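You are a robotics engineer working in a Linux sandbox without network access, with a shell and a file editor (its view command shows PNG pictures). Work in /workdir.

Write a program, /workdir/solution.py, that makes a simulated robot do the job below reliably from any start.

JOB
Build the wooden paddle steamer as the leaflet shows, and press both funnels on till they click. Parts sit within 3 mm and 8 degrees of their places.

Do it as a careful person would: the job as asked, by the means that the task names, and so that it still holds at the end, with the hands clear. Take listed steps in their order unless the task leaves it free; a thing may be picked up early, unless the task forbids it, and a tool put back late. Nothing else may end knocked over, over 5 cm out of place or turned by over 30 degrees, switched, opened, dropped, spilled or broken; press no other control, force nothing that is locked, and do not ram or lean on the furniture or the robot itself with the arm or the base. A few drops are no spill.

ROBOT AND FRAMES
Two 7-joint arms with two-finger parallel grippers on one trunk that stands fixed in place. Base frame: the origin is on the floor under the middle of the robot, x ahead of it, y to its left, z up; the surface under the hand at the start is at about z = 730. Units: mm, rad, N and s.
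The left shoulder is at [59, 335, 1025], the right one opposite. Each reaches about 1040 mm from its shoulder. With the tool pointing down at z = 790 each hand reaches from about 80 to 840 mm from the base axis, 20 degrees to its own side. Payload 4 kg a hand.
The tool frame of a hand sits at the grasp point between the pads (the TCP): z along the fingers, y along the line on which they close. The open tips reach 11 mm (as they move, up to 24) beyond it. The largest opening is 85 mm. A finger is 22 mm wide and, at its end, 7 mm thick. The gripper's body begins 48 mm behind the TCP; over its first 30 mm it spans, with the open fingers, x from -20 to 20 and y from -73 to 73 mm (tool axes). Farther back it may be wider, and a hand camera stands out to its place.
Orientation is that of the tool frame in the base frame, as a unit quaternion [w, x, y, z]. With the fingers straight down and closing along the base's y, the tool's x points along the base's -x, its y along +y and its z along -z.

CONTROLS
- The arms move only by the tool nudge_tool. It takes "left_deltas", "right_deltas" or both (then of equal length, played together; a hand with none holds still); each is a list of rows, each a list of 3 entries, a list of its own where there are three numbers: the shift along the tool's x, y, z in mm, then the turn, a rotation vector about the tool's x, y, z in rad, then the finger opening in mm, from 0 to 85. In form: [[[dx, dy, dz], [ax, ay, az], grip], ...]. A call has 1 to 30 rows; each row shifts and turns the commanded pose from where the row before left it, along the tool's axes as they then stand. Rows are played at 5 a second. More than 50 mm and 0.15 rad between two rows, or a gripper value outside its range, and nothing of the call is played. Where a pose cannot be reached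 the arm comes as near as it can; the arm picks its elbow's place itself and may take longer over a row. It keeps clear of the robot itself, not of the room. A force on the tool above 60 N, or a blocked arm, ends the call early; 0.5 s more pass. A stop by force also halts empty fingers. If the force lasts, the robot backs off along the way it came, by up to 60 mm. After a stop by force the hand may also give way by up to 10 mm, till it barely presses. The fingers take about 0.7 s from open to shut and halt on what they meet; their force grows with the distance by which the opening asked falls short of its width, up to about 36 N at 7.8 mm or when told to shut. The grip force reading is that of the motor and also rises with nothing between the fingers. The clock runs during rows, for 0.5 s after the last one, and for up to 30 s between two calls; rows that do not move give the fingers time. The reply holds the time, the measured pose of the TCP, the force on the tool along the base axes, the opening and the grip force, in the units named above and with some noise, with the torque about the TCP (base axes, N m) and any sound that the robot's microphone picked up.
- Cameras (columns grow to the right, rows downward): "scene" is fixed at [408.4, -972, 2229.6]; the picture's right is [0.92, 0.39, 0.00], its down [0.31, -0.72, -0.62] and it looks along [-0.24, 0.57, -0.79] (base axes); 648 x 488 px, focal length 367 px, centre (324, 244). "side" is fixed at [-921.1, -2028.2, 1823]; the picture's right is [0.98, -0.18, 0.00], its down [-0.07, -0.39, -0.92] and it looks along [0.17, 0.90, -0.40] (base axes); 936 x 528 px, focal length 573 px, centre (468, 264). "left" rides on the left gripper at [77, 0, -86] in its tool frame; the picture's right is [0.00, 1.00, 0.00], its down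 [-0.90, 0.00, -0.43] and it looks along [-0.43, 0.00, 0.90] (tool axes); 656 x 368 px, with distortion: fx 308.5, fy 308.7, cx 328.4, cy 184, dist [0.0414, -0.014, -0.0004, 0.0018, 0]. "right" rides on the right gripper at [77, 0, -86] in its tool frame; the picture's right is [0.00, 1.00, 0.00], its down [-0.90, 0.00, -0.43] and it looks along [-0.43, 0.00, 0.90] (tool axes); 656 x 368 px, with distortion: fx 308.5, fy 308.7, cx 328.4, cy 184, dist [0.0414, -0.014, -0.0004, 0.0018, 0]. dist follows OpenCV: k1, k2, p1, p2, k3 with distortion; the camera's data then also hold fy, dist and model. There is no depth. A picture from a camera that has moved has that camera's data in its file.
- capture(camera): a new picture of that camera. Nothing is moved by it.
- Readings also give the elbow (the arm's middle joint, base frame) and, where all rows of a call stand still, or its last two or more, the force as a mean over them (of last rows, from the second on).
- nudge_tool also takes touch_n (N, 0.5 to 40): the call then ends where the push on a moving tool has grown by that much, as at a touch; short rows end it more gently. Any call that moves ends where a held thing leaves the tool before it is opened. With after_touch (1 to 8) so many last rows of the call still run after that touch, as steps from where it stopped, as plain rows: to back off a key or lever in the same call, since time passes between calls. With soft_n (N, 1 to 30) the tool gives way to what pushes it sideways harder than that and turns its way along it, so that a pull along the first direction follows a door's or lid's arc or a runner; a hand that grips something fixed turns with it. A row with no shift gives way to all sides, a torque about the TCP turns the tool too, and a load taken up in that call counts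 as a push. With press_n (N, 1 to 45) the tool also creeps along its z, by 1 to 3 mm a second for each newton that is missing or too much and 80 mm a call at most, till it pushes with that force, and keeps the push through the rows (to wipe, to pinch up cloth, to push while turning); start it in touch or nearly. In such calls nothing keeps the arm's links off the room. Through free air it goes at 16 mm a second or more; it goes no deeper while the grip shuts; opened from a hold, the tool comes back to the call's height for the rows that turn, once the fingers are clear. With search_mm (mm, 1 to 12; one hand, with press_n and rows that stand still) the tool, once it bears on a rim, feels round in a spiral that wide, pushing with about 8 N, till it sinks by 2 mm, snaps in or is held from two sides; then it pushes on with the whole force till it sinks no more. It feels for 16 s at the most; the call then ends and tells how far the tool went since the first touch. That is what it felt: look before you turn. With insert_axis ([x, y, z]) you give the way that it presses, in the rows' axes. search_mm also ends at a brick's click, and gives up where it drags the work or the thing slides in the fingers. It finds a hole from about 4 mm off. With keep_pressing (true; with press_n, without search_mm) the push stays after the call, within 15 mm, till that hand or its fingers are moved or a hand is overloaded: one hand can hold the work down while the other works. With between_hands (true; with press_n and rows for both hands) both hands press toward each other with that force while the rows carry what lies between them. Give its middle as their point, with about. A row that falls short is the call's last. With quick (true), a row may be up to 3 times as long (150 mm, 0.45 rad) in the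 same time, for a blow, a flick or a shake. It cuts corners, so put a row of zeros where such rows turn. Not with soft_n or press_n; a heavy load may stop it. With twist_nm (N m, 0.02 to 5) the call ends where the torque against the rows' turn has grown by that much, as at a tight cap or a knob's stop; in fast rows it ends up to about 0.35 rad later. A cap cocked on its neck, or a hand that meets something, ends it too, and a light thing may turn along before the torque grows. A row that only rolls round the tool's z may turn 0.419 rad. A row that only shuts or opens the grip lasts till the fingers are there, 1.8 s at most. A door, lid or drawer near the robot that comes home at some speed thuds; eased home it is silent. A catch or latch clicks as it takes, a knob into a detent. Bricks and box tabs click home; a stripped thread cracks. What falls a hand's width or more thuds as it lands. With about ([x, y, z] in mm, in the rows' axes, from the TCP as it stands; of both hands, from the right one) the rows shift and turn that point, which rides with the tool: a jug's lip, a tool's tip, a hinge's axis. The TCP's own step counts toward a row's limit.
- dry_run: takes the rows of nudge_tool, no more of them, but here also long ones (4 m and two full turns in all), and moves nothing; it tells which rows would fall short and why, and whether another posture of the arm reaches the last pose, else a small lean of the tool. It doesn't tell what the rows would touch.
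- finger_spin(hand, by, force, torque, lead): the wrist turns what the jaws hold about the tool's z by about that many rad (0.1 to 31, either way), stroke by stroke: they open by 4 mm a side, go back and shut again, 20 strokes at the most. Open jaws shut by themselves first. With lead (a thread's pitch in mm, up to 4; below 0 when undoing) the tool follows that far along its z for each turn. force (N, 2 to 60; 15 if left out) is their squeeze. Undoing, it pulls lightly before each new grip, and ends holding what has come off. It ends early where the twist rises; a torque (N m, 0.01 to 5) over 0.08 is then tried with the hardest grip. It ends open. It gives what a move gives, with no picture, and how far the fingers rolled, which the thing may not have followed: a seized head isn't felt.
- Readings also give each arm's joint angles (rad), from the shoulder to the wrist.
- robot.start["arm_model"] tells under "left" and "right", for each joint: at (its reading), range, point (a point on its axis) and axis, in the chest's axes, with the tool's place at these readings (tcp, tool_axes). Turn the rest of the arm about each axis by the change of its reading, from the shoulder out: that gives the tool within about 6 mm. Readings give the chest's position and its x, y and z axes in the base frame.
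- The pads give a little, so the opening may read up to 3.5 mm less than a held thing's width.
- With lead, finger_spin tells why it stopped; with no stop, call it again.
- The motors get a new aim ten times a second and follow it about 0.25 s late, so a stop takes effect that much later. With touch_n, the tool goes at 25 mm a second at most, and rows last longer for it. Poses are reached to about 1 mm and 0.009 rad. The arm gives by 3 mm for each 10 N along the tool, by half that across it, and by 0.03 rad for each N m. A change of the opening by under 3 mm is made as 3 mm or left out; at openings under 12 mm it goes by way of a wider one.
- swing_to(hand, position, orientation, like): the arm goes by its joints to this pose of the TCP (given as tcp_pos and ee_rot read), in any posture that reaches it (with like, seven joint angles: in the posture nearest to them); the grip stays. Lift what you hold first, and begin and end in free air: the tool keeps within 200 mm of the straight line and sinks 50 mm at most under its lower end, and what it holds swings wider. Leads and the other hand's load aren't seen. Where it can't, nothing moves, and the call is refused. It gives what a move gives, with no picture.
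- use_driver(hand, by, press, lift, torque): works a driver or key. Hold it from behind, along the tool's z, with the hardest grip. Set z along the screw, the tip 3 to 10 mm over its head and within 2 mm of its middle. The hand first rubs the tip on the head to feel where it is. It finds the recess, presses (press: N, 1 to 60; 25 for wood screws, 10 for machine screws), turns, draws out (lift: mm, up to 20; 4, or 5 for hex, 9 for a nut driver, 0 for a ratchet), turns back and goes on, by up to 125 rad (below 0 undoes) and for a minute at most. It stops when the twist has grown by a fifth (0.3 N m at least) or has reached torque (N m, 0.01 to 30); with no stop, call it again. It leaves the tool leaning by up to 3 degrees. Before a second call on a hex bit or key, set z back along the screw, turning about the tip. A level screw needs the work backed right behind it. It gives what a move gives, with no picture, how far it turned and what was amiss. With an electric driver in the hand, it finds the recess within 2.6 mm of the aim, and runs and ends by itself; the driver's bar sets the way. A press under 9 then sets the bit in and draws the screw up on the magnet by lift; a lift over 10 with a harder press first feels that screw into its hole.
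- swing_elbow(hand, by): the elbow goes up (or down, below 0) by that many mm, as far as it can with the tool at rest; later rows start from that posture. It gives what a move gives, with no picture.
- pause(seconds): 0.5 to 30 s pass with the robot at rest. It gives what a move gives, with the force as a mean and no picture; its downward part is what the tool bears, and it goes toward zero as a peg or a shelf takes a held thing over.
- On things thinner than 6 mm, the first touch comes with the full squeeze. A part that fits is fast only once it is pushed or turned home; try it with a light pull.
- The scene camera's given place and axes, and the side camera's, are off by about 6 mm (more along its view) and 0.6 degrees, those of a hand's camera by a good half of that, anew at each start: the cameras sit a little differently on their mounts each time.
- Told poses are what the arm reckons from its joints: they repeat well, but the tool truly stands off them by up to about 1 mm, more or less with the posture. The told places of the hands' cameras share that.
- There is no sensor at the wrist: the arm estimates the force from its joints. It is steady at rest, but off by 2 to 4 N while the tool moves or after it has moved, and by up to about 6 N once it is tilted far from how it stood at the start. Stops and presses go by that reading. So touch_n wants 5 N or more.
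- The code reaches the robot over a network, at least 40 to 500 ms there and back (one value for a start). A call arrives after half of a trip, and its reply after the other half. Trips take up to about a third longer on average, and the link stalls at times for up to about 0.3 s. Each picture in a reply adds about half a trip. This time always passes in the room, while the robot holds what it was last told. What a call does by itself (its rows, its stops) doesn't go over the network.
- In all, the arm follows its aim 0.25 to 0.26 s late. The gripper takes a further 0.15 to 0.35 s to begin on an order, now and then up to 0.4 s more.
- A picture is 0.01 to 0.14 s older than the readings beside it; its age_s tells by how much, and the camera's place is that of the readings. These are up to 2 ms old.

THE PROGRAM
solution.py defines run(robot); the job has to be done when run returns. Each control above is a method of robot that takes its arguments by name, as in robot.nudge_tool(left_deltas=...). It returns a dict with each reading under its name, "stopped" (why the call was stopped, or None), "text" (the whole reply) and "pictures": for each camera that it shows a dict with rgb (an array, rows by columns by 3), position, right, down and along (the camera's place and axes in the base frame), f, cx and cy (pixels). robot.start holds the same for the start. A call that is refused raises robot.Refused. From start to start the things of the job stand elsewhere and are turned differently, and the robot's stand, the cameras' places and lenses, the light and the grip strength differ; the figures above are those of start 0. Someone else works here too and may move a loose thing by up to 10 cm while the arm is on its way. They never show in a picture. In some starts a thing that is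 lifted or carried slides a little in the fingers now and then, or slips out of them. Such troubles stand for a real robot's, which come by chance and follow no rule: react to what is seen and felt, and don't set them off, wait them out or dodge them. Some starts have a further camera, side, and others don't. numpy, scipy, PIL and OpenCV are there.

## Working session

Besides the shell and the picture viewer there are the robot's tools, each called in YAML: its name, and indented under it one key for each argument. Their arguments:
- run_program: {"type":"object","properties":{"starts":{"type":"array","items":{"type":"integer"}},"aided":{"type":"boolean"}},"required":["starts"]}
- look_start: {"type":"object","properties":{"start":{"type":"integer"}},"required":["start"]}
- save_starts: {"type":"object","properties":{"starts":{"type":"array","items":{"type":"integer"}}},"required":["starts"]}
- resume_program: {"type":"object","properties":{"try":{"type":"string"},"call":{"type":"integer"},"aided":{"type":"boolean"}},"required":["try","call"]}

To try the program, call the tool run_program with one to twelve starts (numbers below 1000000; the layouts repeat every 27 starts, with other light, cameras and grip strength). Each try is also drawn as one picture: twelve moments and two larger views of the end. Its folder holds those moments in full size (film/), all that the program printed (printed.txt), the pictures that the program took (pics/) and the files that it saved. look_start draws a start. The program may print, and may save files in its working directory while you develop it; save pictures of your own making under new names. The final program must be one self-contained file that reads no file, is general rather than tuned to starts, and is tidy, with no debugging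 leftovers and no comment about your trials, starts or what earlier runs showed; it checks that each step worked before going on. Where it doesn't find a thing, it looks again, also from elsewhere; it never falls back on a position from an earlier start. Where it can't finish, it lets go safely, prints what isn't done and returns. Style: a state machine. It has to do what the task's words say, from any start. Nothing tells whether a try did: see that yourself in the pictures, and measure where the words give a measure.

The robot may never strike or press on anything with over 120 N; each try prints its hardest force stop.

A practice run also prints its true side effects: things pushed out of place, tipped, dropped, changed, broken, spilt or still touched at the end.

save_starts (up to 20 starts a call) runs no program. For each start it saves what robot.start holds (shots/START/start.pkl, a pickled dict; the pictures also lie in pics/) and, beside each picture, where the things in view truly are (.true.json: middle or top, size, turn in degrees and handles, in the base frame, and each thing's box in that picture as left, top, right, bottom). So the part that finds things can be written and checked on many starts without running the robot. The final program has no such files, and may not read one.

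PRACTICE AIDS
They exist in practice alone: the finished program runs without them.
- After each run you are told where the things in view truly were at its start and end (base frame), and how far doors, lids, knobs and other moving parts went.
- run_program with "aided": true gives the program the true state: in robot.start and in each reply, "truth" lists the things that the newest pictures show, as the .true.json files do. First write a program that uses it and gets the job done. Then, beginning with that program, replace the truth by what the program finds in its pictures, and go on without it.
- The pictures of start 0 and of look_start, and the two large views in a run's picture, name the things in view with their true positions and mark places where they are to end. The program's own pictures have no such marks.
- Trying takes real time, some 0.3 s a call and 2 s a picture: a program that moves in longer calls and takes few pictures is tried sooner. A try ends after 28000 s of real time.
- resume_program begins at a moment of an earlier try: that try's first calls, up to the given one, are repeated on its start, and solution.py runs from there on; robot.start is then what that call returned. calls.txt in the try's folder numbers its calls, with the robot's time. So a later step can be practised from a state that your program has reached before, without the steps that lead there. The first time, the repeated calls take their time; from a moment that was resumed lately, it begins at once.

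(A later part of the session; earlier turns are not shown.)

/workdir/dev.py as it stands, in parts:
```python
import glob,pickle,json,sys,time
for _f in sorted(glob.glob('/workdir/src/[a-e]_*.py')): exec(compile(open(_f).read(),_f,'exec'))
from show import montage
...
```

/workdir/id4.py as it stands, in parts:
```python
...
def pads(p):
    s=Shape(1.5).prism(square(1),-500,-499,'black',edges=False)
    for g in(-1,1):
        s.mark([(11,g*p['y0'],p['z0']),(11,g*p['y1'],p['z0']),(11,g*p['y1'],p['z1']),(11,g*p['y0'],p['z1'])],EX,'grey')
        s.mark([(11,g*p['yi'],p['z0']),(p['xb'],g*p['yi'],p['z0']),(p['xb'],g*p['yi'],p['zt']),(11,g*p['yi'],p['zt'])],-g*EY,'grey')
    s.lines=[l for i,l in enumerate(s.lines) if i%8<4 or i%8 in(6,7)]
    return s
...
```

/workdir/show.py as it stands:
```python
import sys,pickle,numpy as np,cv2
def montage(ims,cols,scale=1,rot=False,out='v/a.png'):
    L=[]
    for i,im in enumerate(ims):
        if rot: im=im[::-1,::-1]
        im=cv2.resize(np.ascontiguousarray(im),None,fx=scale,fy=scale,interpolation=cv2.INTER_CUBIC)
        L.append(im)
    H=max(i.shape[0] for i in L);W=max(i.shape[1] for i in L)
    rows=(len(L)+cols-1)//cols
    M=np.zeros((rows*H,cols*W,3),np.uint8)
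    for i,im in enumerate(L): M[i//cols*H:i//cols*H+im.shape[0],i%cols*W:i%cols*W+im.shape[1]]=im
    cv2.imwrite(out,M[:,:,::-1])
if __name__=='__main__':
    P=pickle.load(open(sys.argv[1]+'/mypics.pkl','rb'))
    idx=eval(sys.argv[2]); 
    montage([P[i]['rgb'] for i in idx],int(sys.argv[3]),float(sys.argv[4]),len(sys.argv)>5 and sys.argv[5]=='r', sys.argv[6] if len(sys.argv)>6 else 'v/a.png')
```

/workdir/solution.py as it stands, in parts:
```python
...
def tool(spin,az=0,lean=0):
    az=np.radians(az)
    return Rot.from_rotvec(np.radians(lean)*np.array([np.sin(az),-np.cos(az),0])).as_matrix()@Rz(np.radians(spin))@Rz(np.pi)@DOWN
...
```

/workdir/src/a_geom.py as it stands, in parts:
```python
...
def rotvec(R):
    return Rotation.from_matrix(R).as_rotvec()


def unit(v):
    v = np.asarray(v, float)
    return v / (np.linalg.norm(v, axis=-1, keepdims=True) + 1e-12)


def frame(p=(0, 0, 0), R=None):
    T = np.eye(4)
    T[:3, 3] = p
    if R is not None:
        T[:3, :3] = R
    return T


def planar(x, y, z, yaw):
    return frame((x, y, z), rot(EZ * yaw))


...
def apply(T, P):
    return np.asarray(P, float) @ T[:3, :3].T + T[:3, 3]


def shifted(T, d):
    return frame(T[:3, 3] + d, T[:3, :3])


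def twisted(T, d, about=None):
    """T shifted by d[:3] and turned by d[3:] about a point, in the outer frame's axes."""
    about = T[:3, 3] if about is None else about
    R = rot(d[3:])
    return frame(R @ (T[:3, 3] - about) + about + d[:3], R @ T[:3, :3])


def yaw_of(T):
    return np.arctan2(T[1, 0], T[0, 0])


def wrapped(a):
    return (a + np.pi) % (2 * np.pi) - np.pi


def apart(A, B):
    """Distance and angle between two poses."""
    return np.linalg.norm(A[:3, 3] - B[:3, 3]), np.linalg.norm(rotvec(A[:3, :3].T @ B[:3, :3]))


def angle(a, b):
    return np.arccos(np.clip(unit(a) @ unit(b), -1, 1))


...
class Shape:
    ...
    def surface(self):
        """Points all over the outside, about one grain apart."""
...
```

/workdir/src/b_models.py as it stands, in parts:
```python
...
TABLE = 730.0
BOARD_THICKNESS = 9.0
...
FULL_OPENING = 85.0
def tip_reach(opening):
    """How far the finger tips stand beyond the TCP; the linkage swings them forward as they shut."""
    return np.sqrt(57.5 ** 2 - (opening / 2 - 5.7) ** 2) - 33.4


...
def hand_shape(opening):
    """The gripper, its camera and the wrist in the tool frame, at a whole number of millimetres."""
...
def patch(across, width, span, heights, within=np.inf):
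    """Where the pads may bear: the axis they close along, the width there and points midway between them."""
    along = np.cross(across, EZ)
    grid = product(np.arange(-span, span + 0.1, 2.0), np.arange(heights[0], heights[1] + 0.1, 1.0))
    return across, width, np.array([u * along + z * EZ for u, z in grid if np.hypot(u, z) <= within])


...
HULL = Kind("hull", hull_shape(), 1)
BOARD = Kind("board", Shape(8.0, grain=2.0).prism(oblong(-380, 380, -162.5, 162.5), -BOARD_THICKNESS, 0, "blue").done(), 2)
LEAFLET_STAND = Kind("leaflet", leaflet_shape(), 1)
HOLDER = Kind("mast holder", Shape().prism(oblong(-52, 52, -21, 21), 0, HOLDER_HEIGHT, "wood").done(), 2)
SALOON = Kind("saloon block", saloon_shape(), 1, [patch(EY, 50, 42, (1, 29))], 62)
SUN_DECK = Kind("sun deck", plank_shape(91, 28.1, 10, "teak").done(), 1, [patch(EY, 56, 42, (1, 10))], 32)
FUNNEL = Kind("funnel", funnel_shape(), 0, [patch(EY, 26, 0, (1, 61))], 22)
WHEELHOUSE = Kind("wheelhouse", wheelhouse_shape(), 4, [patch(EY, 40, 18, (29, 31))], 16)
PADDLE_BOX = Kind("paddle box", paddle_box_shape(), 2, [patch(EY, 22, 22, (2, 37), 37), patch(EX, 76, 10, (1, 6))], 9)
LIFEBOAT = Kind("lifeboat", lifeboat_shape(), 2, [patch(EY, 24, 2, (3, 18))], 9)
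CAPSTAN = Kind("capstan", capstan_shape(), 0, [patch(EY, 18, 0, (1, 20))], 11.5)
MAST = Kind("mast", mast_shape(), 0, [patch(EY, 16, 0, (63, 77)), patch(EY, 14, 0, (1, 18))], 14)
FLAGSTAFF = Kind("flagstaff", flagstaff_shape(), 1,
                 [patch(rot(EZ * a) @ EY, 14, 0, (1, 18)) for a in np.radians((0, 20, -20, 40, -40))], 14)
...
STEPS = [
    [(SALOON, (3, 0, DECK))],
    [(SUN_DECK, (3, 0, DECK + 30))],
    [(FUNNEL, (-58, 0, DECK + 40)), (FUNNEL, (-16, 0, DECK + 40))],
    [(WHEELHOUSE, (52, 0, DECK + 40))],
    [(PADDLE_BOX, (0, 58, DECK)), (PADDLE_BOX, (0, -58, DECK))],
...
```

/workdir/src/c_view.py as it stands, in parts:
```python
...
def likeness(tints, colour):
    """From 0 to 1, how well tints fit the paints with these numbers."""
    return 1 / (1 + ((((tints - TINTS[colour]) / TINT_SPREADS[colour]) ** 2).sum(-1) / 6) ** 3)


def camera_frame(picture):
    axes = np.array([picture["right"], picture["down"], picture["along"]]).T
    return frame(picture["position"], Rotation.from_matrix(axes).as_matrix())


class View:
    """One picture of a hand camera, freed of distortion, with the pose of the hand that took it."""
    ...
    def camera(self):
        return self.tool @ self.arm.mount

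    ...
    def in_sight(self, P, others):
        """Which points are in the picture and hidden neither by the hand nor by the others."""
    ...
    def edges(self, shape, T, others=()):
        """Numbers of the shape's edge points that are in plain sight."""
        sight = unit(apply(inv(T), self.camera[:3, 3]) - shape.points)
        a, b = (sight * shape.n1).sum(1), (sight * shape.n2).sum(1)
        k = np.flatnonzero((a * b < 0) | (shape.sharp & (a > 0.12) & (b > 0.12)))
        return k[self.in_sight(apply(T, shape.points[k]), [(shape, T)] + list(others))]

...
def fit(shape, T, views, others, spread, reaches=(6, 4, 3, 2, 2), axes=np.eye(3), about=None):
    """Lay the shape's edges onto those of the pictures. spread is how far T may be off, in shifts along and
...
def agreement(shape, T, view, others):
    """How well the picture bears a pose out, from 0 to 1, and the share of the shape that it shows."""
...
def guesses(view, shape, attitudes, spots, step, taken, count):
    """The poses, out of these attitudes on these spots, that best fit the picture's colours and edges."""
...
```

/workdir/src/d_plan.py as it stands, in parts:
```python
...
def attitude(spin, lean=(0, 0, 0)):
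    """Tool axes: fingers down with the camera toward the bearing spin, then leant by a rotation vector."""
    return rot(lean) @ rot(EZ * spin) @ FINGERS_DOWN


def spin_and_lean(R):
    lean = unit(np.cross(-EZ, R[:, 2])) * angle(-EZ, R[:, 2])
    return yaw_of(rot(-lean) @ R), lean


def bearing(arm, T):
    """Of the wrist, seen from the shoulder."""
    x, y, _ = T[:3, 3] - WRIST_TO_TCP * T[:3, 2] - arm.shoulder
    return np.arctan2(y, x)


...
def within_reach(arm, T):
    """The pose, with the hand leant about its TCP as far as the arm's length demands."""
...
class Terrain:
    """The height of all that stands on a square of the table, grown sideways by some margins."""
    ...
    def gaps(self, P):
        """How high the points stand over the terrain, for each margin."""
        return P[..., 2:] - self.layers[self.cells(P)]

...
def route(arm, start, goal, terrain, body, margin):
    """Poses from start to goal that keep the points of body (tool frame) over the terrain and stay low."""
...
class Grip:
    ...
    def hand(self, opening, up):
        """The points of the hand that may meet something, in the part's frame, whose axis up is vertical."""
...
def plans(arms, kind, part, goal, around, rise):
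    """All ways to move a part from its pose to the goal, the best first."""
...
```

```bash
cd /workdir; python - <<'E'
s=open('/workdir/src/b_models.py').read()
s=s.replace("[patch(EY, 24, 2, (3, 18))]","[patch(EY, 24, 6, (6, 18))]")
open('/workdir/src/b_models.py','w').write(s)
s=open('/workdir/src/c_view.py').read()
s=s.replace('''        return k[self.in_sight(apply(T, shape.points[k]), [(shape, T)] + list(others))]''','''        if shape is self.hand:
            return k
        return k[self.in_sight(apply(T, shape.points[k]), [(shape, T)] + list(others))]''')
s+='''

def calibrate(arm, views, shape, T):
    """Find how the camera truly sits on the hand, from pictures of one thing and of the finger pads.
    Returns the thing's pose."""
    loose = np.array([8, 8, 8, 0.04, 0.04, 0.04])
    wobble = np.diag([0.4, 0.4, 0.4, 0.001, 0.001, 0.001]) ** 2
    pad_error = np.diag([0.5, 0.2, 0.5, 0.01, 0.02, 0.01]) ** 2
    for reaches in ((10, 7, 5, 3, 2), (4, 3, 2), (2, 2)):
        A = np.diag(1 / np.r_[20, 20, 20, 0.003, 0.003, 0.1, 5, 5, 5, 0.02, 0.02, 0.02] ** 2)
        b = np.zeros(12)
        b[3:5] = -A[3, 3] * rotvec(T[:3, :3] @ rot(-EZ * yaw_of(T)))[:2]
        for view in views:
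            R = view.tool[:3, :3]
            both = np.kron(np.eye(2), R)
            for thing, pose, own, error in ((shape, T, 1, wobble),
                                            (view.hand, view.tool, 0, len(views) * both @ pad_error @ both.T)):
                about = apply(pose, thing.middle) if own else pose[:3, 3]
                seen, spread = fit(thing, pose, [view], [], loose, reaches, about=about)
                change = np.r_[apply(seen @ inv(pose), about) - about, rotvec(seen[:3, :3] @ pose[:3, :3].T)]
                lever = np.cross(R.T, about - view.tool[:3, 3]).T
                J = np.c_[own * np.eye(6), -np.block([[R, lever], [0 * R, R]])]
                weight = np.linalg.inv(spread + error)
                A, b = A + J.T @ weight @ J, b + J.T @ weight @ change
        step = np.linalg.solve(A, b)
        T = twisted(T, step[:6], apply(T, shape.middle))
        arm.mount = twisted(arm.mount, step[6:], np.zeros(3))
    return T
'''
open('/workdir/src/c_view.py','w').write(s)
E
cat > src/e_arm.py <<'E'


# ---------------------------------------------------------------- one arm

class Trouble(Exception):
    """A step did not work out."""


class Arm:
    """An arm with its gripper and camera, moved by poses in the base frame."""

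    def __init__(self, robot, name, side):
        self.robot, self.name, self.side = robot, name, side
        start = robot.start
        self.shoulder = start["chest position"] + start["arm_model"][name]["point"][1] @ np.array(start["chest axes"])
        self.read(start)
        self.opening = min(self.width, FULL_OPENING)
        self.told_mount = self.mount = inv(self.pose) @ camera_frame(start["pictures"][name])
        self.board_tint = np.array([-0.18, 0.19, 4.7])

    def read(self, reply):
        w, x, y, z = reply[self.name + "_ee_rot"]
        self.pose = frame(reply[self.name + "_tcp_pos"], Rotation.from_quat([x, y, z, w]).as_matrix())
        self.width = max(reply[self.name + "_grip_width"], 0.0)
        self.force = np.array(reply[self.name + "_wrist_force"])
        wound = bearing(self, self.pose) - self.side * reply[self.name + "_joint angles"][6]
        self.spin = wound + wrapped(spin_and_lean(self.pose[:3, :3])[0] - wound)

    def look(self):
        return View(self.robot.capture(camera=self.name)["pictures"][self.name], self)

    def rows(self, poses, step, turn, slack=1.5):
        """Rows for a path, as few as keep within slack of it."""
        rows, here, skipped = [], self.pose, []
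        for pose, following in zip(poses, list(poses[1:]) + [None]):
            skipped.append(pose[:3, 3] - here[:3, 3])
            if following is not None:
                distance, rotation = apart(here, following)
                off = np.linalg.norm(np.cross(skipped, unit(following[:3, 3] - here[:3, 3])), axis=1).max()
                if distance <= step and rotation <= turn and off <= slack:
                    continue
            distance, rotation = apart(here, pose)
            count = int(np.ceil(max(distance / step, rotation / turn, 1e-6)))
            spin = rotvec(here[:3, :3].T @ pose[:3, :3]) / count
            for i in range(count):
                shift = (here[:3, :3] @ rot(i * spin)).T @ skipped[-1] / count
                rows.append([shift.tolist(), spin.tolist(), float(self.opening)])
            here, skipped = pose, []
        return rows

    def reaches(self, poses):
        """Whether a dry run finds all of a path in reach."""
        rows = self.rows(poses, 200, 0.7, slack=8)
        if len(rows) > 30:
            rows = self.rows(poses, 400, 1.2, slack=30)[:30]
        text = self.robot.dry_run(**{self.name + "_deltas": rows})["text"]
        if "fall short" in text: note("dry run:", text[:300])  #D
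        return "fall short" not in text

    def play(self, rows, **options):
        """Play rows till they are done or something stops them; returns the last reply."""
        for first in range(0, len(rows), 30):
            reply = self.robot.nudge_tool(**{self.name + "_deltas": rows[first:first + 30]}, **options)
            self.read(reply)
            if reply["stopped"]:
                break
        return reply

    def move(self, *poses, step=45.0):
        reply = self.play(self.rows(poses, step, 0.145))
        if reply["stopped"]:
            raise Trouble(f"the {self.name} arm was {reply['stopped']}")

    def feel(self, *poses, step, force):
        """Move slowly; returns whether a touch ended the move."""
        return bool(self.play(self.rows(poses, step, 0.03), touch_n=force)["stopped"])

    def stand(self, count=1, **options):
        return self.play([[[0, 0, 0], [0, 0, 0], float(self.opening)]] * count, **options)

    def open_to(self, opening):
        self.opening = float(np.clip(opening, 0, FULL_OPENING))
        self.stand()

    def push_down(self, force, count=4, **options):
        """Press straight down; returns whether something clicked."""
        reply = self.stand(count, press_n=force, insert_axis=(-self.pose[2, :3]).tolist(), **options)
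        note("push", force, options, reply["stopped"], self.force, extra(reply))  #D
        return "click" in reply["text"].lower()

    def as_told(self, view, T):
        """A pose for the tool, found in the picture just taken, in terms of the arm's own readings."""
        return self.pose @ inv(view.tool) @ T
E
cat > src/e_scene.py <<'E'


# ---------------------------------------------------------------- what stands where

SURE, DOUBTFUL = 0.42, 0.3
STANDING = (4, 4, 0.7, 0.004, 0.004, 0.08)


class Thing:
    def __init__(self, kind, pose):
        self.kind, self.pose = kind, pose
        self.seat = None

    @property
    def item(self):
        return self.kind.shape, self.pose

    @property
    def middle(self):
        return apply(self.pose, self.kind.shape.middle)


class Scene:
    """The things on the table, as the pictures showed them."""

    def __init__(self):
        self.things = []
        self.board = self.hull = None

    def of(self, kind):
        return [thing for thing in self.things if thing.kind is kind]

    def loose(self, kind):
        return [thing for thing in self.of(kind) if thing.seat is None]

    def items(self, *without):
        return [thing.item for thing in self.things if thing not in without]

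    def screens(self, thing=None):
        """What may hide this thing."""
        return self.items(thing, self.board)

    def add(self, kind, pose):
        self.things.append(Thing(kind, pose))
        return self.things[-1]

    def move_hull(self, pose):
        self.hull.pose = pose
        for thing in self.things:
            if thing.seat is not None:
                thing.pose = pose @ thing.seat

    def find_board(self, views):
        """The blue oblong on the table."""
        top = TABLE + BOARD_THICKNESS
        found = []
        for view in views:
            blue = ((likeness(view.tints, 0) > 0.6) & view.valid).astype(np.uint8)
            _, labels, stats, _ = cv2.connectedComponentsWithStats(cv2.morphologyEx(blue, cv2.MORPH_OPEN, np.ones((3, 3))))
            if len(stats) > 1 and stats[1:, 4].max() > 0.02 * blue.size:
                v, u = np.nonzero(labels == 1 + stats[1:, 4].argmax())
                rays = np.c_[(np.c_[u, v] - view.centre) / view.focal, np.ones(len(u))] @ view.camera[:3, :3].T
                found.append((view.camera[:3, 3] + rays * (top - view.camera[2, 3]) / rays[:, 2:])[:, :2])
        if not found:
            return False
        middle, sides, turn = cv2.minAreaRect(np.vstack(found).astype(np.float32))
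        note("board", np.round(middle), np.round(sides), round(turn))  #D
        if abs(np.sort(sides)[::-1] - np.ptp(BOARD.shape.corners, axis=0)[:2]).max() > 40:
            return False
        pose = planar(*middle, top, np.radians(turn + 90 * (sides[1] > sides[0])))
        self.board = self.add(BOARD, fit(BOARD.shape, pose, views, [], (15, 15, 0.5, 0.002, 0.002, 0.03), (8, 5, 3, 2))[0])
        return True

    def search(self, kind, views, area, count=1, on=(), attitudes=(np.eye(3),), least=SURE):
        """Look for more things of a kind within an area (pose, half length, half width). They may stand on
        the table, the board and the things named by on. Adds and returns what it finds."""
        shape, (middle, *halves) = kind.shape, area
        step = max(4.0, shape.radius / 9) if kind.stuck == 0 else 3.0
        x, y = np.meshgrid(*(np.arange(-half, half + 0.1, step) for half in halves))
        spots = apply(middle, np.c_[x.ravel(), y.ravel(), np.zeros(x.size)])
        ground = Terrain([thing.item for thing in (self.board, *on)], middle[:3, 3], np.hypot(*halves) + 10, 3.0, (0,))
        spots[:, 2] -= ground.gaps(spots)[:, 0]
        taken = self.items(self.board, *on)
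        turns = int(np.ceil(2 * np.pi * shape.radius / (1.3 * step)))
        spread = (step, step, 1.0, 0.004, 0.004, step / shape.radius)
        rated = []
        for view, R in product(views, attitudes):
            upright = R[2, 2] > 0.99
            fold = kind.fold if upright else 1
            yaws = np.linspace(0, 2 * np.pi / fold, -(-turns // fold), endpoint=False) if fold else [0]
            poses = guesses(view, shape, [rot(EZ * yaw) @ R for yaw in yaws], spots - upright * kind.stuck * EZ, step,
                            taken, count + 3)
            if poses and fold == 1 and upright and not kind.stuck:
                poses.append(twisted(poses[0], np.r_[0, 0, 0, np.pi * EZ], apply(poses[0], shape.middle)))
            for pose in poses:
                reach = max(4, 1.2 * step * view.focal[0] / np.linalg.norm(apply(pose, shape.middle) - view.camera[:3, 3]))
                reaches = np.maximum(reach * np.array([1, 0.7, 0.4, 0.25, 0, 0]), 2)
                pose = fit(shape, pose, [view], self.screens(), spread, reaches)[0]
                score, share = agreement(shape, pose, view, self.screens())
                rated.append((score * min(1, share / 0.7), pose))
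        found = []
        rated.sort(key=lambda entry: -entry[0])
        note("search", kind.name, [round(s, 2) for s, _ in rated[:6]])  #D
        for score, pose in rated:
            middle = apply(pose, shape.middle)
            if score > least and len(found) < count and all(np.linalg.norm(t.middle - middle) > 18 for t in found):
                found.append(self.add(kind, pose))
        return found

    def check(self, thing, views, spread=STANDING, reaches=(6, 4, 3, 2, 2)):
        """Fit a thing anew, near where it was. Returns how well the pictures agree and how much they show."""
        shape, screens = thing.kind.shape, self.screens(thing)
        pose = fit(shape, thing.pose, views, screens, spread, reaches)[0]
        score, share = max((agreement(shape, pose, view, screens) for view in views), key=np.prod)
        if score > DOUBTFUL:
            thing.pose = pose
            if thing is self.hull:
                self.move_hull(pose)
        return score, share
E
cat > src/f_job.py <<'E'


# ---------------------------------------------------------------- the job

PARTS = (SALOON, WHEELHOUSE, FUNNEL, PADDLE_BOX, CAPSTAN, LIFEBOAT, SUN_DECK, MAST, FLAGSTAFF)
NEEDED = {kind: sum(k is kind for step in STEPS for k, _ in step) for kind in PARTS}
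TRAVEL_MARGIN = 12.0


def camera_pose(arm, eye, spin, tilt):
    """The tool's pose that puts its camera at eye, looking down, tilted toward its own side of the hand."""
    fingers_off = angle(arm.told_mount[:3, 2], EZ)
    R = attitude(spin, -(fingers_off + tilt) * rot(EZ * spin) @ EY)
    return within_reach(arm, frame(eye - R @ arm.told_mount[:3, 3], R))


class Job:
    """The states of the job; each returns the next one, or None at the end."""

    def __init__(self, robot):
        self.robot = robot
        self.arms = [Arm(robot, "right", -1), Arm(robot, "left", 1)]
        self.scene = Scene()
        self.steps = [[(kind, frame(seat)) for kind, seat in step] for step in STEPS]
        self.arm = self.part = self.plan = self.task = self.held = None

    # ---- moving about

    def path(self, arm, start, goal, opening, held=None, floor=140.0):
        """A route over all that is known, and at least floor over the table."""
        body = hand_shape(round(opening)).surface[::2]
        if held is not None:
            body = np.vstack([body, apply(held, self.part.kind.shape.surface[::7])])
        things = self.scene.items(self.part if held is not None else None)
        terrain = Terrain(things, (start[:3, 3] + goal[:3, 3]) / 2, 700, 3.0, (TRAVEL_MARGIN,))
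        far = np.linalg.norm(goal[:2, 3] - start[:2, 3]) > 60
        np.maximum(terrain.layers, TABLE + far * floor - TRAVEL_MARGIN, out=terrain.layers)
        return route(arm, start, goal, terrain, body, TRAVEL_MARGIN)

    def go(self, arm, goal, opening=None):
        """Travel with an empty hand."""
        for other in self.arms:
            if other is not arm and apart(other.pose, self.rest(other))[0] > 30:
                self.travel(other, self.rest(other))
        self.travel(arm, goal, opening)

    def travel(self, arm, goal, opening=None):
        opening = arm.opening if opening is None else opening
        poses = self.path(arm, arm.pose, goal, max(opening, arm.opening))
        if not arm.reaches(poses):
            raise Trouble(f"the {arm.name} arm finds no way")
        if abs(opening - arm.opening) > 1:
            rise = [pose for pose in poses if np.linalg.norm(pose[:2, 3] - arm.pose[:2, 3]) < 1]
            if rise:
                arm.move(*rise)
            poses, arm.opening = poses[len(rise):] or poses[-1:], opening
        arm.move(*poses)

    @staticmethod
    def rest(arm):
        return frame(arm.shoulder * (1, 1, 0) + (340, 170 * arm.side, TABLE + 290), attitude(0.3 * arm.side))

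    def look_from(self, arm, eye, spin=0.0, tilt=0.0):
        self.go(arm, camera_pose(arm, np.asarray(eye, float), spin, tilt), FULL_OPENING)
        return arm.look()

    # ---- finding things

    def survey(self):
        """Find the board, the hull and the leaflet, calibrate both cameras on the hull, then find the parts."""
        scene, overviews, wide = self.scene, [], []
        for arm in self.arms:
            views = [self.look_from(arm, (590, 60 * arm.side, TABLE + 480), tilt=0.17)]
            wide += views
            for x, y in ((590, 350), (420, 100), (560, -150)):
                if scene.hull or self.find_fixtures(wide):
                    break
                wide.append(self.look_from(arm, (x, y * arm.side, TABLE + 480), tilt=0.1))
            if not scene.hull:
                raise Trouble("the hull was not found")
            length = scene.board.pose[:3, 0] * np.sign(scene.board.pose[1, 0])
            ahead = np.arctan2(-length[0], length[1])
            views.append(self.look_from(arm, scene.board.middle + 190 * arm.side * length + 310 * EZ, ahead))
            overviews.append(views[-1])
            for turn in (1, -1):
                eye = scene.hull.middle + 70 * turn * length + 210 * EZ
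                views.append(self.look_from(arm, eye, ahead + 1.2 * turn, -0.35))
            scene.move_hull(calibrate(arm, views, HULL.shape, scene.hull.pose))
            note(arm.name, "mount", arm.mount[:3, 3], np.degrees(rotvec(arm.mount[:3, :3] @ arm.told_mount[:3, :3].T)), "hull", show(scene.hull.pose), [np.round(agreement(HULL.shape, scene.hull.pose, v, []), 2) for v in views])  #D
        scene.board.pose = shifted(scene.board.pose, EZ * (scene.hull.pose[2, 3] - scene.board.pose[2, 3]))
        for thing in [scene.board] + scene.of(LEAFLET_STAND):
            scene.check(thing, wide + overviews, (8, 8, 0.1, 0.001, 0.001, 0.02))
        self.find_parts(overviews, 0)
        return self.choose

    def find_fixtures(self, views):
        scene = self.scene
        if scene.board or scene.find_board(views):
            for scene.hull in scene.search(HULL, views, (scene.board.pose, 260, 160)):
                scene.search(LEAFLET_STAND, views, (scene.board.pose, 300, 400), least=0.2)
        return bool(scene.hull)

    def missing(self):
        return [kind for kind in PARTS if len(self.scene.of(kind)) < NEEDED[kind]]

    def find_parts(self, views, beyond):
        """Look for all that is not known, on the board and up to some way beyond its edges."""
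        scene = self.scene
        area = scene.board.pose, 380 + beyond, 162 + beyond
        for kind in self.missing():
            if not kind.stuck:
                scene.search(kind, views, area, NEEDED[kind] - len(scene.of(kind)))
        if not scene.of(HOLDER):
            scene.search(HOLDER, views, area)
        for kind, holder in product(self.missing(), scene.of(HOLDER)):
            if kind.stuck:
                scene.search(kind, views, (holder.pose, 42, 6), on=[holder], least=DOUBTFUL)
        for t in scene.things: note("   ", t.kind.name, show(t.pose))  #D

    # ---- one part

    def plans_for(self, part, seat):
        found = plans(self.arms, part.kind, part.pose, self.scene.hull.pose @ seat, self.scene.items(part),
                      part.kind.depth + HOVER)
        return sorted(found, key=lambda plan: plan.price + 0.3 * (plan.arm is not self.arm))

    def choose(self):
        """Take the leaflet's next place, and the part and grip that suit it best."""
        while self.steps and not self.steps[0]:
            self.steps.pop(0)
        if not self.steps:
            return self.withdraw
        for task in self.steps[0]:
            kind, seat = task
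            options = [(plan, part) for part in self.scene.loose(kind) for plan in self.plans_for(part, seat)[:4]]
            for plan, part in sorted(options, key=lambda option: option[0].price):
                self.task, self.part, self.plan, self.arm = task, part, plan, plan.arm
                note("==", kind.name, plan.arm.name, round(plan.price, 1), "w", plan.grip.width, "pitch", round(np.degrees(np.arcsin(plan.grip.tool[2, 0]))), plan.grip.tool[:3, 3], plan.opening, plan.release)  #D
                if self.feasible(plan):
                    return self.approach
        raise Trouble("no grip was found")

    def feasible(self, plan):
        arm, kind = plan.arm, self.part.kind
        lifted, hover = shifted(plan.take, EZ * (LIFT_OFF + kind.stuck)), shifted(plan.put, EZ * (kind.depth + HOVER))
        poses = self.path(arm, arm.pose, lifted, plan.opening) + [plan.take, lifted]
        return arm.reaches(poses + self.path(arm, lifted, hover, plan.grip.width, inv(plan.grip.tool), 75) + [plan.put])

    def over_part(self):
        """The hand just above the part, ready to go down round it."""
        plan = self.plan
        top = apply(plan.part, self.part.kind.shape.corners)[:, 2].max()
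        tips = apply(plan.take, EZ * tip_reach(plan.opening))[2]
        return within_reach(self.arm, shifted(plan.take, EZ * max(45, top + 22 - tips)))

    def approach(self):
        """Go over the part and see it from close by."""
        arm, part, plan = self.arm, self.part, self.plan
        self.go(arm, self.over_part(), plan.opening)
        view = arm.look()
        before = part.pose
        score, share = self.scene.check(part, [view], reaches=(10, 7, 4, 3, 2, 2))
        note("close look", round(score, 2), round(share, 2), show(inv(before) @ part.pose))  #D
        if score < DOUBTFUL:
            raise Trouble("part not there")
        plan.part = part.pose @ inv(before) @ plan.part
        self.offset = arm.pose @ inv(view.tool)
        return self.grasp

    def grasp(self):
        arm, plan = self.arm, self.plan
        take = self.offset @ plan.take
        height = arm.pose[2, 3] - take[2, 3]
        arm.move(*[within_reach(arm, shifted(take, EZ * height))])
        if arm.feel(*[within_reach(arm, shifted(take, EZ * z)) for z in np.linspace(height, 0, 8)], step=5, force=7):
            note("touch", show(inv(take) @ arm.pose), arm.force)  #D
            raise Trouble("touch")
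        note("at take", show(inv(take) @ arm.pose))  #D
        arm.open_to(0)
        note("width", arm.width, arm.force)  #D
        if not -4 < arm.width - plan.grip.width < 2:
            raise Trouble("width")
        self.held = inv(arm.pose) @ self.offset @ plan.part
        self.held = self.squared(self.held)
        return self.carry

    def squared(self, held):
        """A part's pose in the tool frame after the pads have centred and squared it."""
        planned = inv(self.plan.grip.tool)
        change = held @ inv(planned)
        centre = apply(planned, self.part.kind.shape.middle)
        shift = (apply(change, centre) - centre) * (1, 0, 1)
        return twisted(planned, np.r_[shift, rotvec(change[:3, :3]) * EY], centre)

    def carry(self):
        arm, kind = self.arm, self.part.kind
        arm.move(shifted(arm.pose, EZ * (LIFT_OFF + kind.stuck)), step=10)
        hover = within_reach(arm, shifted(self.plan.goal @ inv(self.held), EZ * (kind.depth + 25)))
        arm.move(*self.path(arm, arm.pose, hover, self.plan.grip.width, self.held, 75))
        return self.align

    def see_held(self, view):
        """Measure how the part sits in the fingers."""
        shape = self.part.kind.shape
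        pose = view.tool @ self.held
        spread = (1.5, 0.5, 1.0, 0.006, 0.03, 0.006)
        pose, cov = fit(shape, pose, [view], [], spread, (6, 4, 3, 2, 2), view.tool[:3, :3], apply(view.tool, 10 * EZ))
        held = inv(view.tool) @ pose
        note("held", np.round(agreement(shape, pose, view, []), 2), show(held @ inv(self.held)), "sd", np.sqrt(np.diag(cov))[:3])  #D
        self.held, self.part.pose = held, pose

    def align(self):
        """Bring the part square over its pins, by pictures that show both."""
        arm, scene, kind = self.arm, self.scene, self.part.kind
        for attempt in range(5):
            view = arm.look()
            self.see_held(view)
            before = scene.hull.pose
            score = scene.check(scene.hull, [view], (2, 2, 0.7, 0.002, 0.002, 0.008))
            note("hull", np.round(score, 2), show(inv(before) @ scene.hull.pose))  #D
            goal = self.seat_for(self.part.pose)
            put = arm.as_told(view, goal @ inv(self.held))
            off = inv(goal) @ self.part.pose
            note("off", show(off))  #D
            miss = np.linalg.norm(off[:2, 3]) + np.linalg.norm(rotvec(off[:3, :3])) * 0.6 * kind.shape.radius
            if attempt and miss < 0.8 and off[2, 3] < kind.depth + HOVER + 3:
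                break
            arm.move(shifted(put, EZ * (kind.depth + HOVER - 2)), step=15)
        self.put = put
        return self.insert

    def seat_for(self, pose):
        """The part's place on the hull, in that of its like turns which is nearest to this pose."""
        kind, seat = self.task
        goal = self.scene.hull.pose @ seat
        turn = yaw_of(inv(goal) @ pose)
        if kind.fold:
            turn = round(turn * kind.fold / (2 * np.pi)) * 2 * np.pi / kind.fold
        return goal @ frame(R=rot(EZ * turn))

    def insert(self):
        arm, kind = self.arm, self.part.kind
        height = arm.pose[2, 3] - self.put[2, 3]
        touched = arm.feel(shifted(self.put, EZ * (height - 2)), shifted(self.put, -4 * EZ), step=max(2, height / 24), force=8)
        left = arm.pose[2, 3] - self.put[2, 3]
        note("insert", touched, "left", round(left, 1), arm.pose[:3, 3] - self.put[:3, 3], arm.force, extra(LAST))  #D
        if left > kind.depth - 3:
            arm.push_down(10, search_mm=3)
            left = arm.pose[2, 3] - self.put[2, 3]
            note("left", left, arm.pose[:3, 3] - self.put[:3, 3])  #D
        if kind is FUNNEL:
            for force in (15, 25, 35, 45):
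                click = arm.push_down(force)
                note("left", arm.pose[:3, 3] - self.put[:3, 3])  #D
                if click:
                    break
        elif left > 1.5:
            arm.push_down(15)
            note("left", arm.pose[:3, 3] - self.put[:3, 3])  #D
        return self.release

    def release(self):
        arm = self.arm
        arm.open_to(self.plan.release)
        self.part.seat = inv(self.scene.hull.pose) @ self.seat_for(self.part.pose)
        self.scene.move_hull(self.scene.hull.pose)
        self.held = None
        arm.move(*[within_reach(arm, shifted(arm.pose, EZ * z)) for z in (10, 20, 40, 60)], step=20)
        return self.verify

    def verify(self):
        view = self.arm.look()
        self.scene.check(self.scene.hull, [view], (2, 2, 0.7, 0.002, 0.002, 0.008))
        want = self.part.pose
        score = self.scene.check(self.part, [view], (2, 2, 3, 0.03, 0.03, 0.05))
        note("verify", np.round(score, 2), show(inv(want) @ self.part.pose))  #D
        self.part.pose = want
        self.steps[0] = [task for task in self.steps[0] if task is not self.task]
        return self.choose

    def withdraw(self):
        for arm in self.arms:
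            self.travel(arm, self.rest(arm))


def run(robot):
    robot = recorded(robot)  #D
    job = Job(robot)
    state = job.survey
    while state:
        state = state()
E
cat > src/z_dev.py <<'E'


import pickle, time, traceback
np.set_printoptions(suppress=True, linewidth=200, precision=2)
LAST = {}
CLOCK = [0, 0.0]
def note(*a):
    print(f"[{CLOCK[0]} {CLOCK[1]:.0f}s]", *[round(float(x), 2) if isinstance(x, (float, np.floating)) else x for x in a], flush=True)
def show(T):
    return "(%.1f %.1f %.1f|%.1f %.1f %.1f)" % (*T[:3, 3], *np.degrees(rotvec(T[:3, :3])))
def extra(reply):
    known = ("time_s", "left_", "right_", "chest", "truth")
    return [l[:260] for l in reply["text"].splitlines() if l.strip() and not l.startswith(known)]
class recorded:
    log = []
    def __init__(s, robot):
        s.robot, s.start, s.Refused = robot, robot.start, robot.Refused
        s.keep("start", {}, robot.start)
    def keep(s, name, args, reply):
        r = dict(reply)
        r["pictures"] = {c: {k: v for k, v in p.items() if k != "rgb"} for c, p in (reply.get("pictures") or {}).items()}
        s.log.append((name, args, r))
    def __getattr__(s, name):
        def call(**args):
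            reply = getattr(s.robot, name)(**args)
            CLOCK[0] += 1; CLOCK[1] = reply.get("time_s", CLOCK[1])
            LAST.clear(); LAST.update(reply)
            s.keep(name, args, reply)
            if name == "nudge_tool" and any(w in reply["text"].lower() for w in ("thud", "click", "reach", "left the", "crack")): note("!", extra(reply))
            return reply
        return call
_run = run
def run(robot):
    t = time.process_time()
    try:
        _run(robot)
    except Exception:
        print(traceback.format_exc()[-900:])
    finally:
        note("END cpu", round(time.process_time() - t))
        if not getattr(robot, "replay", False): pickle.dump(recorded.log, open("rec.pkl", "wb"))
E
cat > build.py <<'E'
import glob,sys
final=len(sys.argv)>1
out=''
for f in sorted(glob.glob('/workdir/src/[a-z]_*.py')):
    if final and 'z_dev' in f: continue
    for l in open(f):
        if final and l.rstrip().endswith('#D'): continue
        out+=l
open('/workdir/solution.py','w').write(out)
compile(out,'solution.py','exec');print(len(out.splitlines()),'lines')
E
sed -i "s#\[a-e\]_\*.py#[a-z]_*.py#" dev.py; python build.py; python -c "import solution"
```

```text
1485 lines
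```

run_program:
  starts: [0]

```text
start 0: the program ran to its end; ended at 63 s after 34 calls; force stops 0; side effects: none; picture: runs/009_start0/film.png
truly, at the start (base frame, mm): steamer hull middle [626.0, -96.0, 796.0], turned -98.0 degrees; saloon block middle [758.0, -233.0, 754.0], turned -95.0 degrees; sun deck middle [790.0, 0.0, 744.0], turned -100.0 degrees; wheelhouse middle [743.0, -379.0, 755.0], turned -86.0 degrees; paddle box middle [624.0, 187.0, 758.0], turned -90.0 degrees; paddle box middle [542.0, -372.0, 758.0], turned -108.0 degrees; lifeboat middle [683.0, 174.0, 748.0], turned -104.0 degrees; capstan middle [604.0, -365.0, 749.0], turned -98.0 degrees; mast middle [759.0, 212.0, 806.0], turned -98.0 degrees; flagstaff middle [743.0, 158.0, 785.0], turned -8.0 degrees; steamer funnel middle [820.0, 145.0, 770.0], turned -98.0 degrees; steamer funnel middle [669.0, -369.0, 770.0], turned -98.0 degrees; mast holder middle [755.0, 184.0, 750.0], turned -98.0 degrees; steamer project board middle [680.0, -103.0, 734.0], turned -98.0 degrees
truly, at the end (base frame, mm): steamer hull middle [626.0, -96.0, 796.0], turned -98.0 degrees; saloon block middle [758.0, -233.0, 754.0], turned -95.0 degrees; sun deck middle [790.0, 0.0, 744.0], turned -100.0 degrees; wheelhouse middle [743.0, -379.0, 755.0], turned -86.0 degrees; paddle box middle [624.0, 187.0, 758.0], turned -90.0 degrees; paddle box middle [542.0, -372.0, 758.0], turned -108.0 degrees; lifeboat middle [683.0, 174.0, 748.0], turned -104.0 degrees; capstan middle [604.0, -365.0, 749.0], turned -98.0 degrees; mast middle [759.0, 212.0, 806.0], turned -98.0 degrees; flagstaff middle [743.0, 158.0, 785.0], turned -8.0 degrees; steamer funnel middle [820.0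, 145.0, 770.0], turned -98.0 degrees; steamer funnel middle [669.0, -369.0, 770.0], turned -98.0 degrees; steamer project board middle [680.0, -103.0, 734.0], turned -98.0 degrees; paddle steamer leaflet middle [950.0, -140.0, 863.0], turned -98.0 degrees; mast holder middle [755.0, 184.0, 750.0], turned -98.0 degrees
aff [np.float64(0.41), np.float64(0.36), np.float64(0.25), np.float64(0.11)]
[30 52s]     board (680.2 -102.7 738.9|0.0 -0.0 82.1)
[30 52s]     hull (625.7 -95.3 739.0|0.1 0.1 -97.8)
[30 52s]     saloon block (757.8 -232.4 738.9|0.1 -0.1 -95.7)
[30 52s]     wheelhouse (743.3 -378.6 738.5|-0.0 -0.0 1.8)
[30 52s]     funnel (668.9 -368.5 739.0|0.0 0.0 -0.3)
[30 52s]     funnel (820.3 145.5 739.3|0.0 0.0 -0.6)
[30 52s]     paddle box (624.6 187.9 739.0|0.0 -0.0 89.2)
[30 52s]     paddle box (542.5 -371.6 738.7|-0.0 0.0 73.2)
[30 52s]     capstan (603.4 -365.0 738.6|-0.0 0.0 1.2)
[30 52s]     lifeboat (683.1 174.6 739.2|0.0 0.0 75.4)
[30 52s]     sun deck (790.3 0.4 738.9|-0.0 -0.0 -99.9)
[30 52s]     mast holder (755.3 184.9 738.9|0.0 0.0 82.2)
[30 52s]     mast (758.7 212.4 761.0|-0.0 0.1 -0.1)
[30 52s]     flagstaff (751.3 157.0 760.9|0.1 0.0 79.4)
[30 52s] == saloon block right 0.4 w 50 pitch 0 [ 0.    0.   22.56] 66 60
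[31 52s] dry run: right hand would fall short: row 7, 8, 9 (row 7: the arm would meet the other arm; short by 54.0 mm and 0.0 rad; no clear posture reaches the last pose from here; it does with the tool turned by [0.419, 0.314, 0.0] rad about the base axes)
[31 52s] == saloon block right 0.4 w 50 pitch 0 [ 0.    0.   22.76] 66 60
[32 52s] dry run: right hand would fall short: row 7, 8, 9 (row 7: the arm would meet the other arm; short by 54.0 mm and 0.0 rad; no clear posture reaches the last pose from here; it does with the tool turned by [0.419, 0.314, 0.0] rad about the base axes)
[32 52s] == saloon block right 0.5 w 50 pitch 8 [ 1.78  0.   23.89] 66 60
[33 52s] dry run: right hand would fall short: row 7, 8, 9 (row 7: the arm would meet the other arm; short by 14.0 mm and 0.0 rad; no clear posture reaches the last pose from here; it does with the tool turned by [0.419, 0.314, 0.052] rad about the base axes)
[33 52s] == saloon block right 0.5 w 50 pitch 8 [ 1.78  0.   24.09] 66 60
[34 52s] dry run: right hand would fall short: row 7, 8, 9 (row 7: the arm would meet the other arm; short by 14.0 mm and 0.0 rad; no clear posture reaches the last pose from here; it does with the tool turned by [0.419, 0.314, 0.052] rad about the base axes)
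Traceback (most recent call last):
  File "solution.py", line 1480, in run
    _run(robot)
    ~~~~^^^^^^^
  File "solution.py", line 1444, in run
    state = state()
  File "solution.py", line 1294, in choose
    raise Trouble("no grip was found")
<run_path>.Trouble: no grip was found

[34 52s] END cpu 17
```

```bash
cd /workdir; sed -i 's/np.float64//g' runs/009_start0/printed.txt; head -20 runs/009_start0/printed.txt; cat > pic.py <<'E'
import sys,glob,cv2
from show import montage
d=glob.glob(f'runs/{int(sys.argv[1]):03d}_*')[0]
F=[f for f in sorted(glob.glob(d+'/pics/*.png')) if not f.split('/')[-1].startswith('000')]
sel=eval(sys.argv[2]) if len(sys.argv)>2 else None
if sel is not None: F=[f for f in F if int(f.split('/')[-1].split('_')[0]) in sel]
ims=[]
for f in F:
    im=cv2.imread(f)[:,:,::-1].copy();cv2.putText(im,f.split('/')[-1][:-4],(5,20),0,.7,(255,255,0),2);ims.append(im)
montage(ims,int(sys.argv[3]) if len(sys.argv)>3 else 3,float(sys.argv[4]) if len(sys.argv)>4 else .7)
E
python pic.py 9
```

```text
[7 16s] board [ 676. -102.] [757. 321.] 82
[7 16s] search hull [(0.7), (0.37), (0.37), (0.07), (0.04)]
[7 16s] search leaflet [(0.03), 0.0, 0.0, 0.0, 0.0]
[16 33s] right mount [ 78.98   1.14 -84.65] [-0.07  0.06  0.07] hull (625.7 -95.2 738.5|0.0 0.1 -97.9) [array([0.72, 0.93]), array([0.81, 0.66]), array([0.7 , 0.73]), array([0.7 , 0.75])]
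[30 52s] left mount [ 74.37  -1.31 -85.37] [-0.37 -0.22  0.07] hull (625.7 -95.3 739.0|0.1 0.1 -97.8) [array([0.75, 0.89]), array([0.74, 0.69]), array([0.68, 0.71]), array([0.69, 0.75])]
[30 52s] search saloon block [(0.66), (0.55), (0.4), (0.32), (0.27), (0.25)]
[30 52s] search wheelhouse [(0.78), (0.34), (0.26), (0.08)]
[30 52s] search funnel [(0.78), (0.76), (0.17), (0.14), (0.12), (0.12)]
[30 52s] search paddle box [(0.6), (0.5), (0.32), (0.27), (0.22), (0.19)]
[30 52s] search capstan [(0.75)]
[30 52s] search lifeboat [(0.73), (0.17), (0.14), (0.13), (0.12), (0.11)]
[30 52s] search sun deck [(0.78), (0.47), (0.45), (0.45), (0.24), (0.24)]
[30 52s] search mast holder [(0.84), (0.33), (0.3), (0.25), (0.02), (0.02)]
[30 52s] search mast [(0.61), (0.13), (0.09), (0.05)]
[30 52s] search flagstaff [(0.41), (0.36), (0.25), (0.11)]
[30 52s]     board (680.2 -102.7 738.9|0.0 -0.0 82.1)
[30 52s]     hull (625.7 -95.3 739.0|0.1 0.1 -97.8)
[30 52s]     saloon block (757.8 -232.4 738.9|0.1 -0.1 -95.7)
[30 52s]     wheelhouse (743.3 -378.6 738.5|-0.0 -0.0 1.8)
[30 52s]     funnel (668.9 -368.5 739.0|0.0 0.0 -0.3)
```

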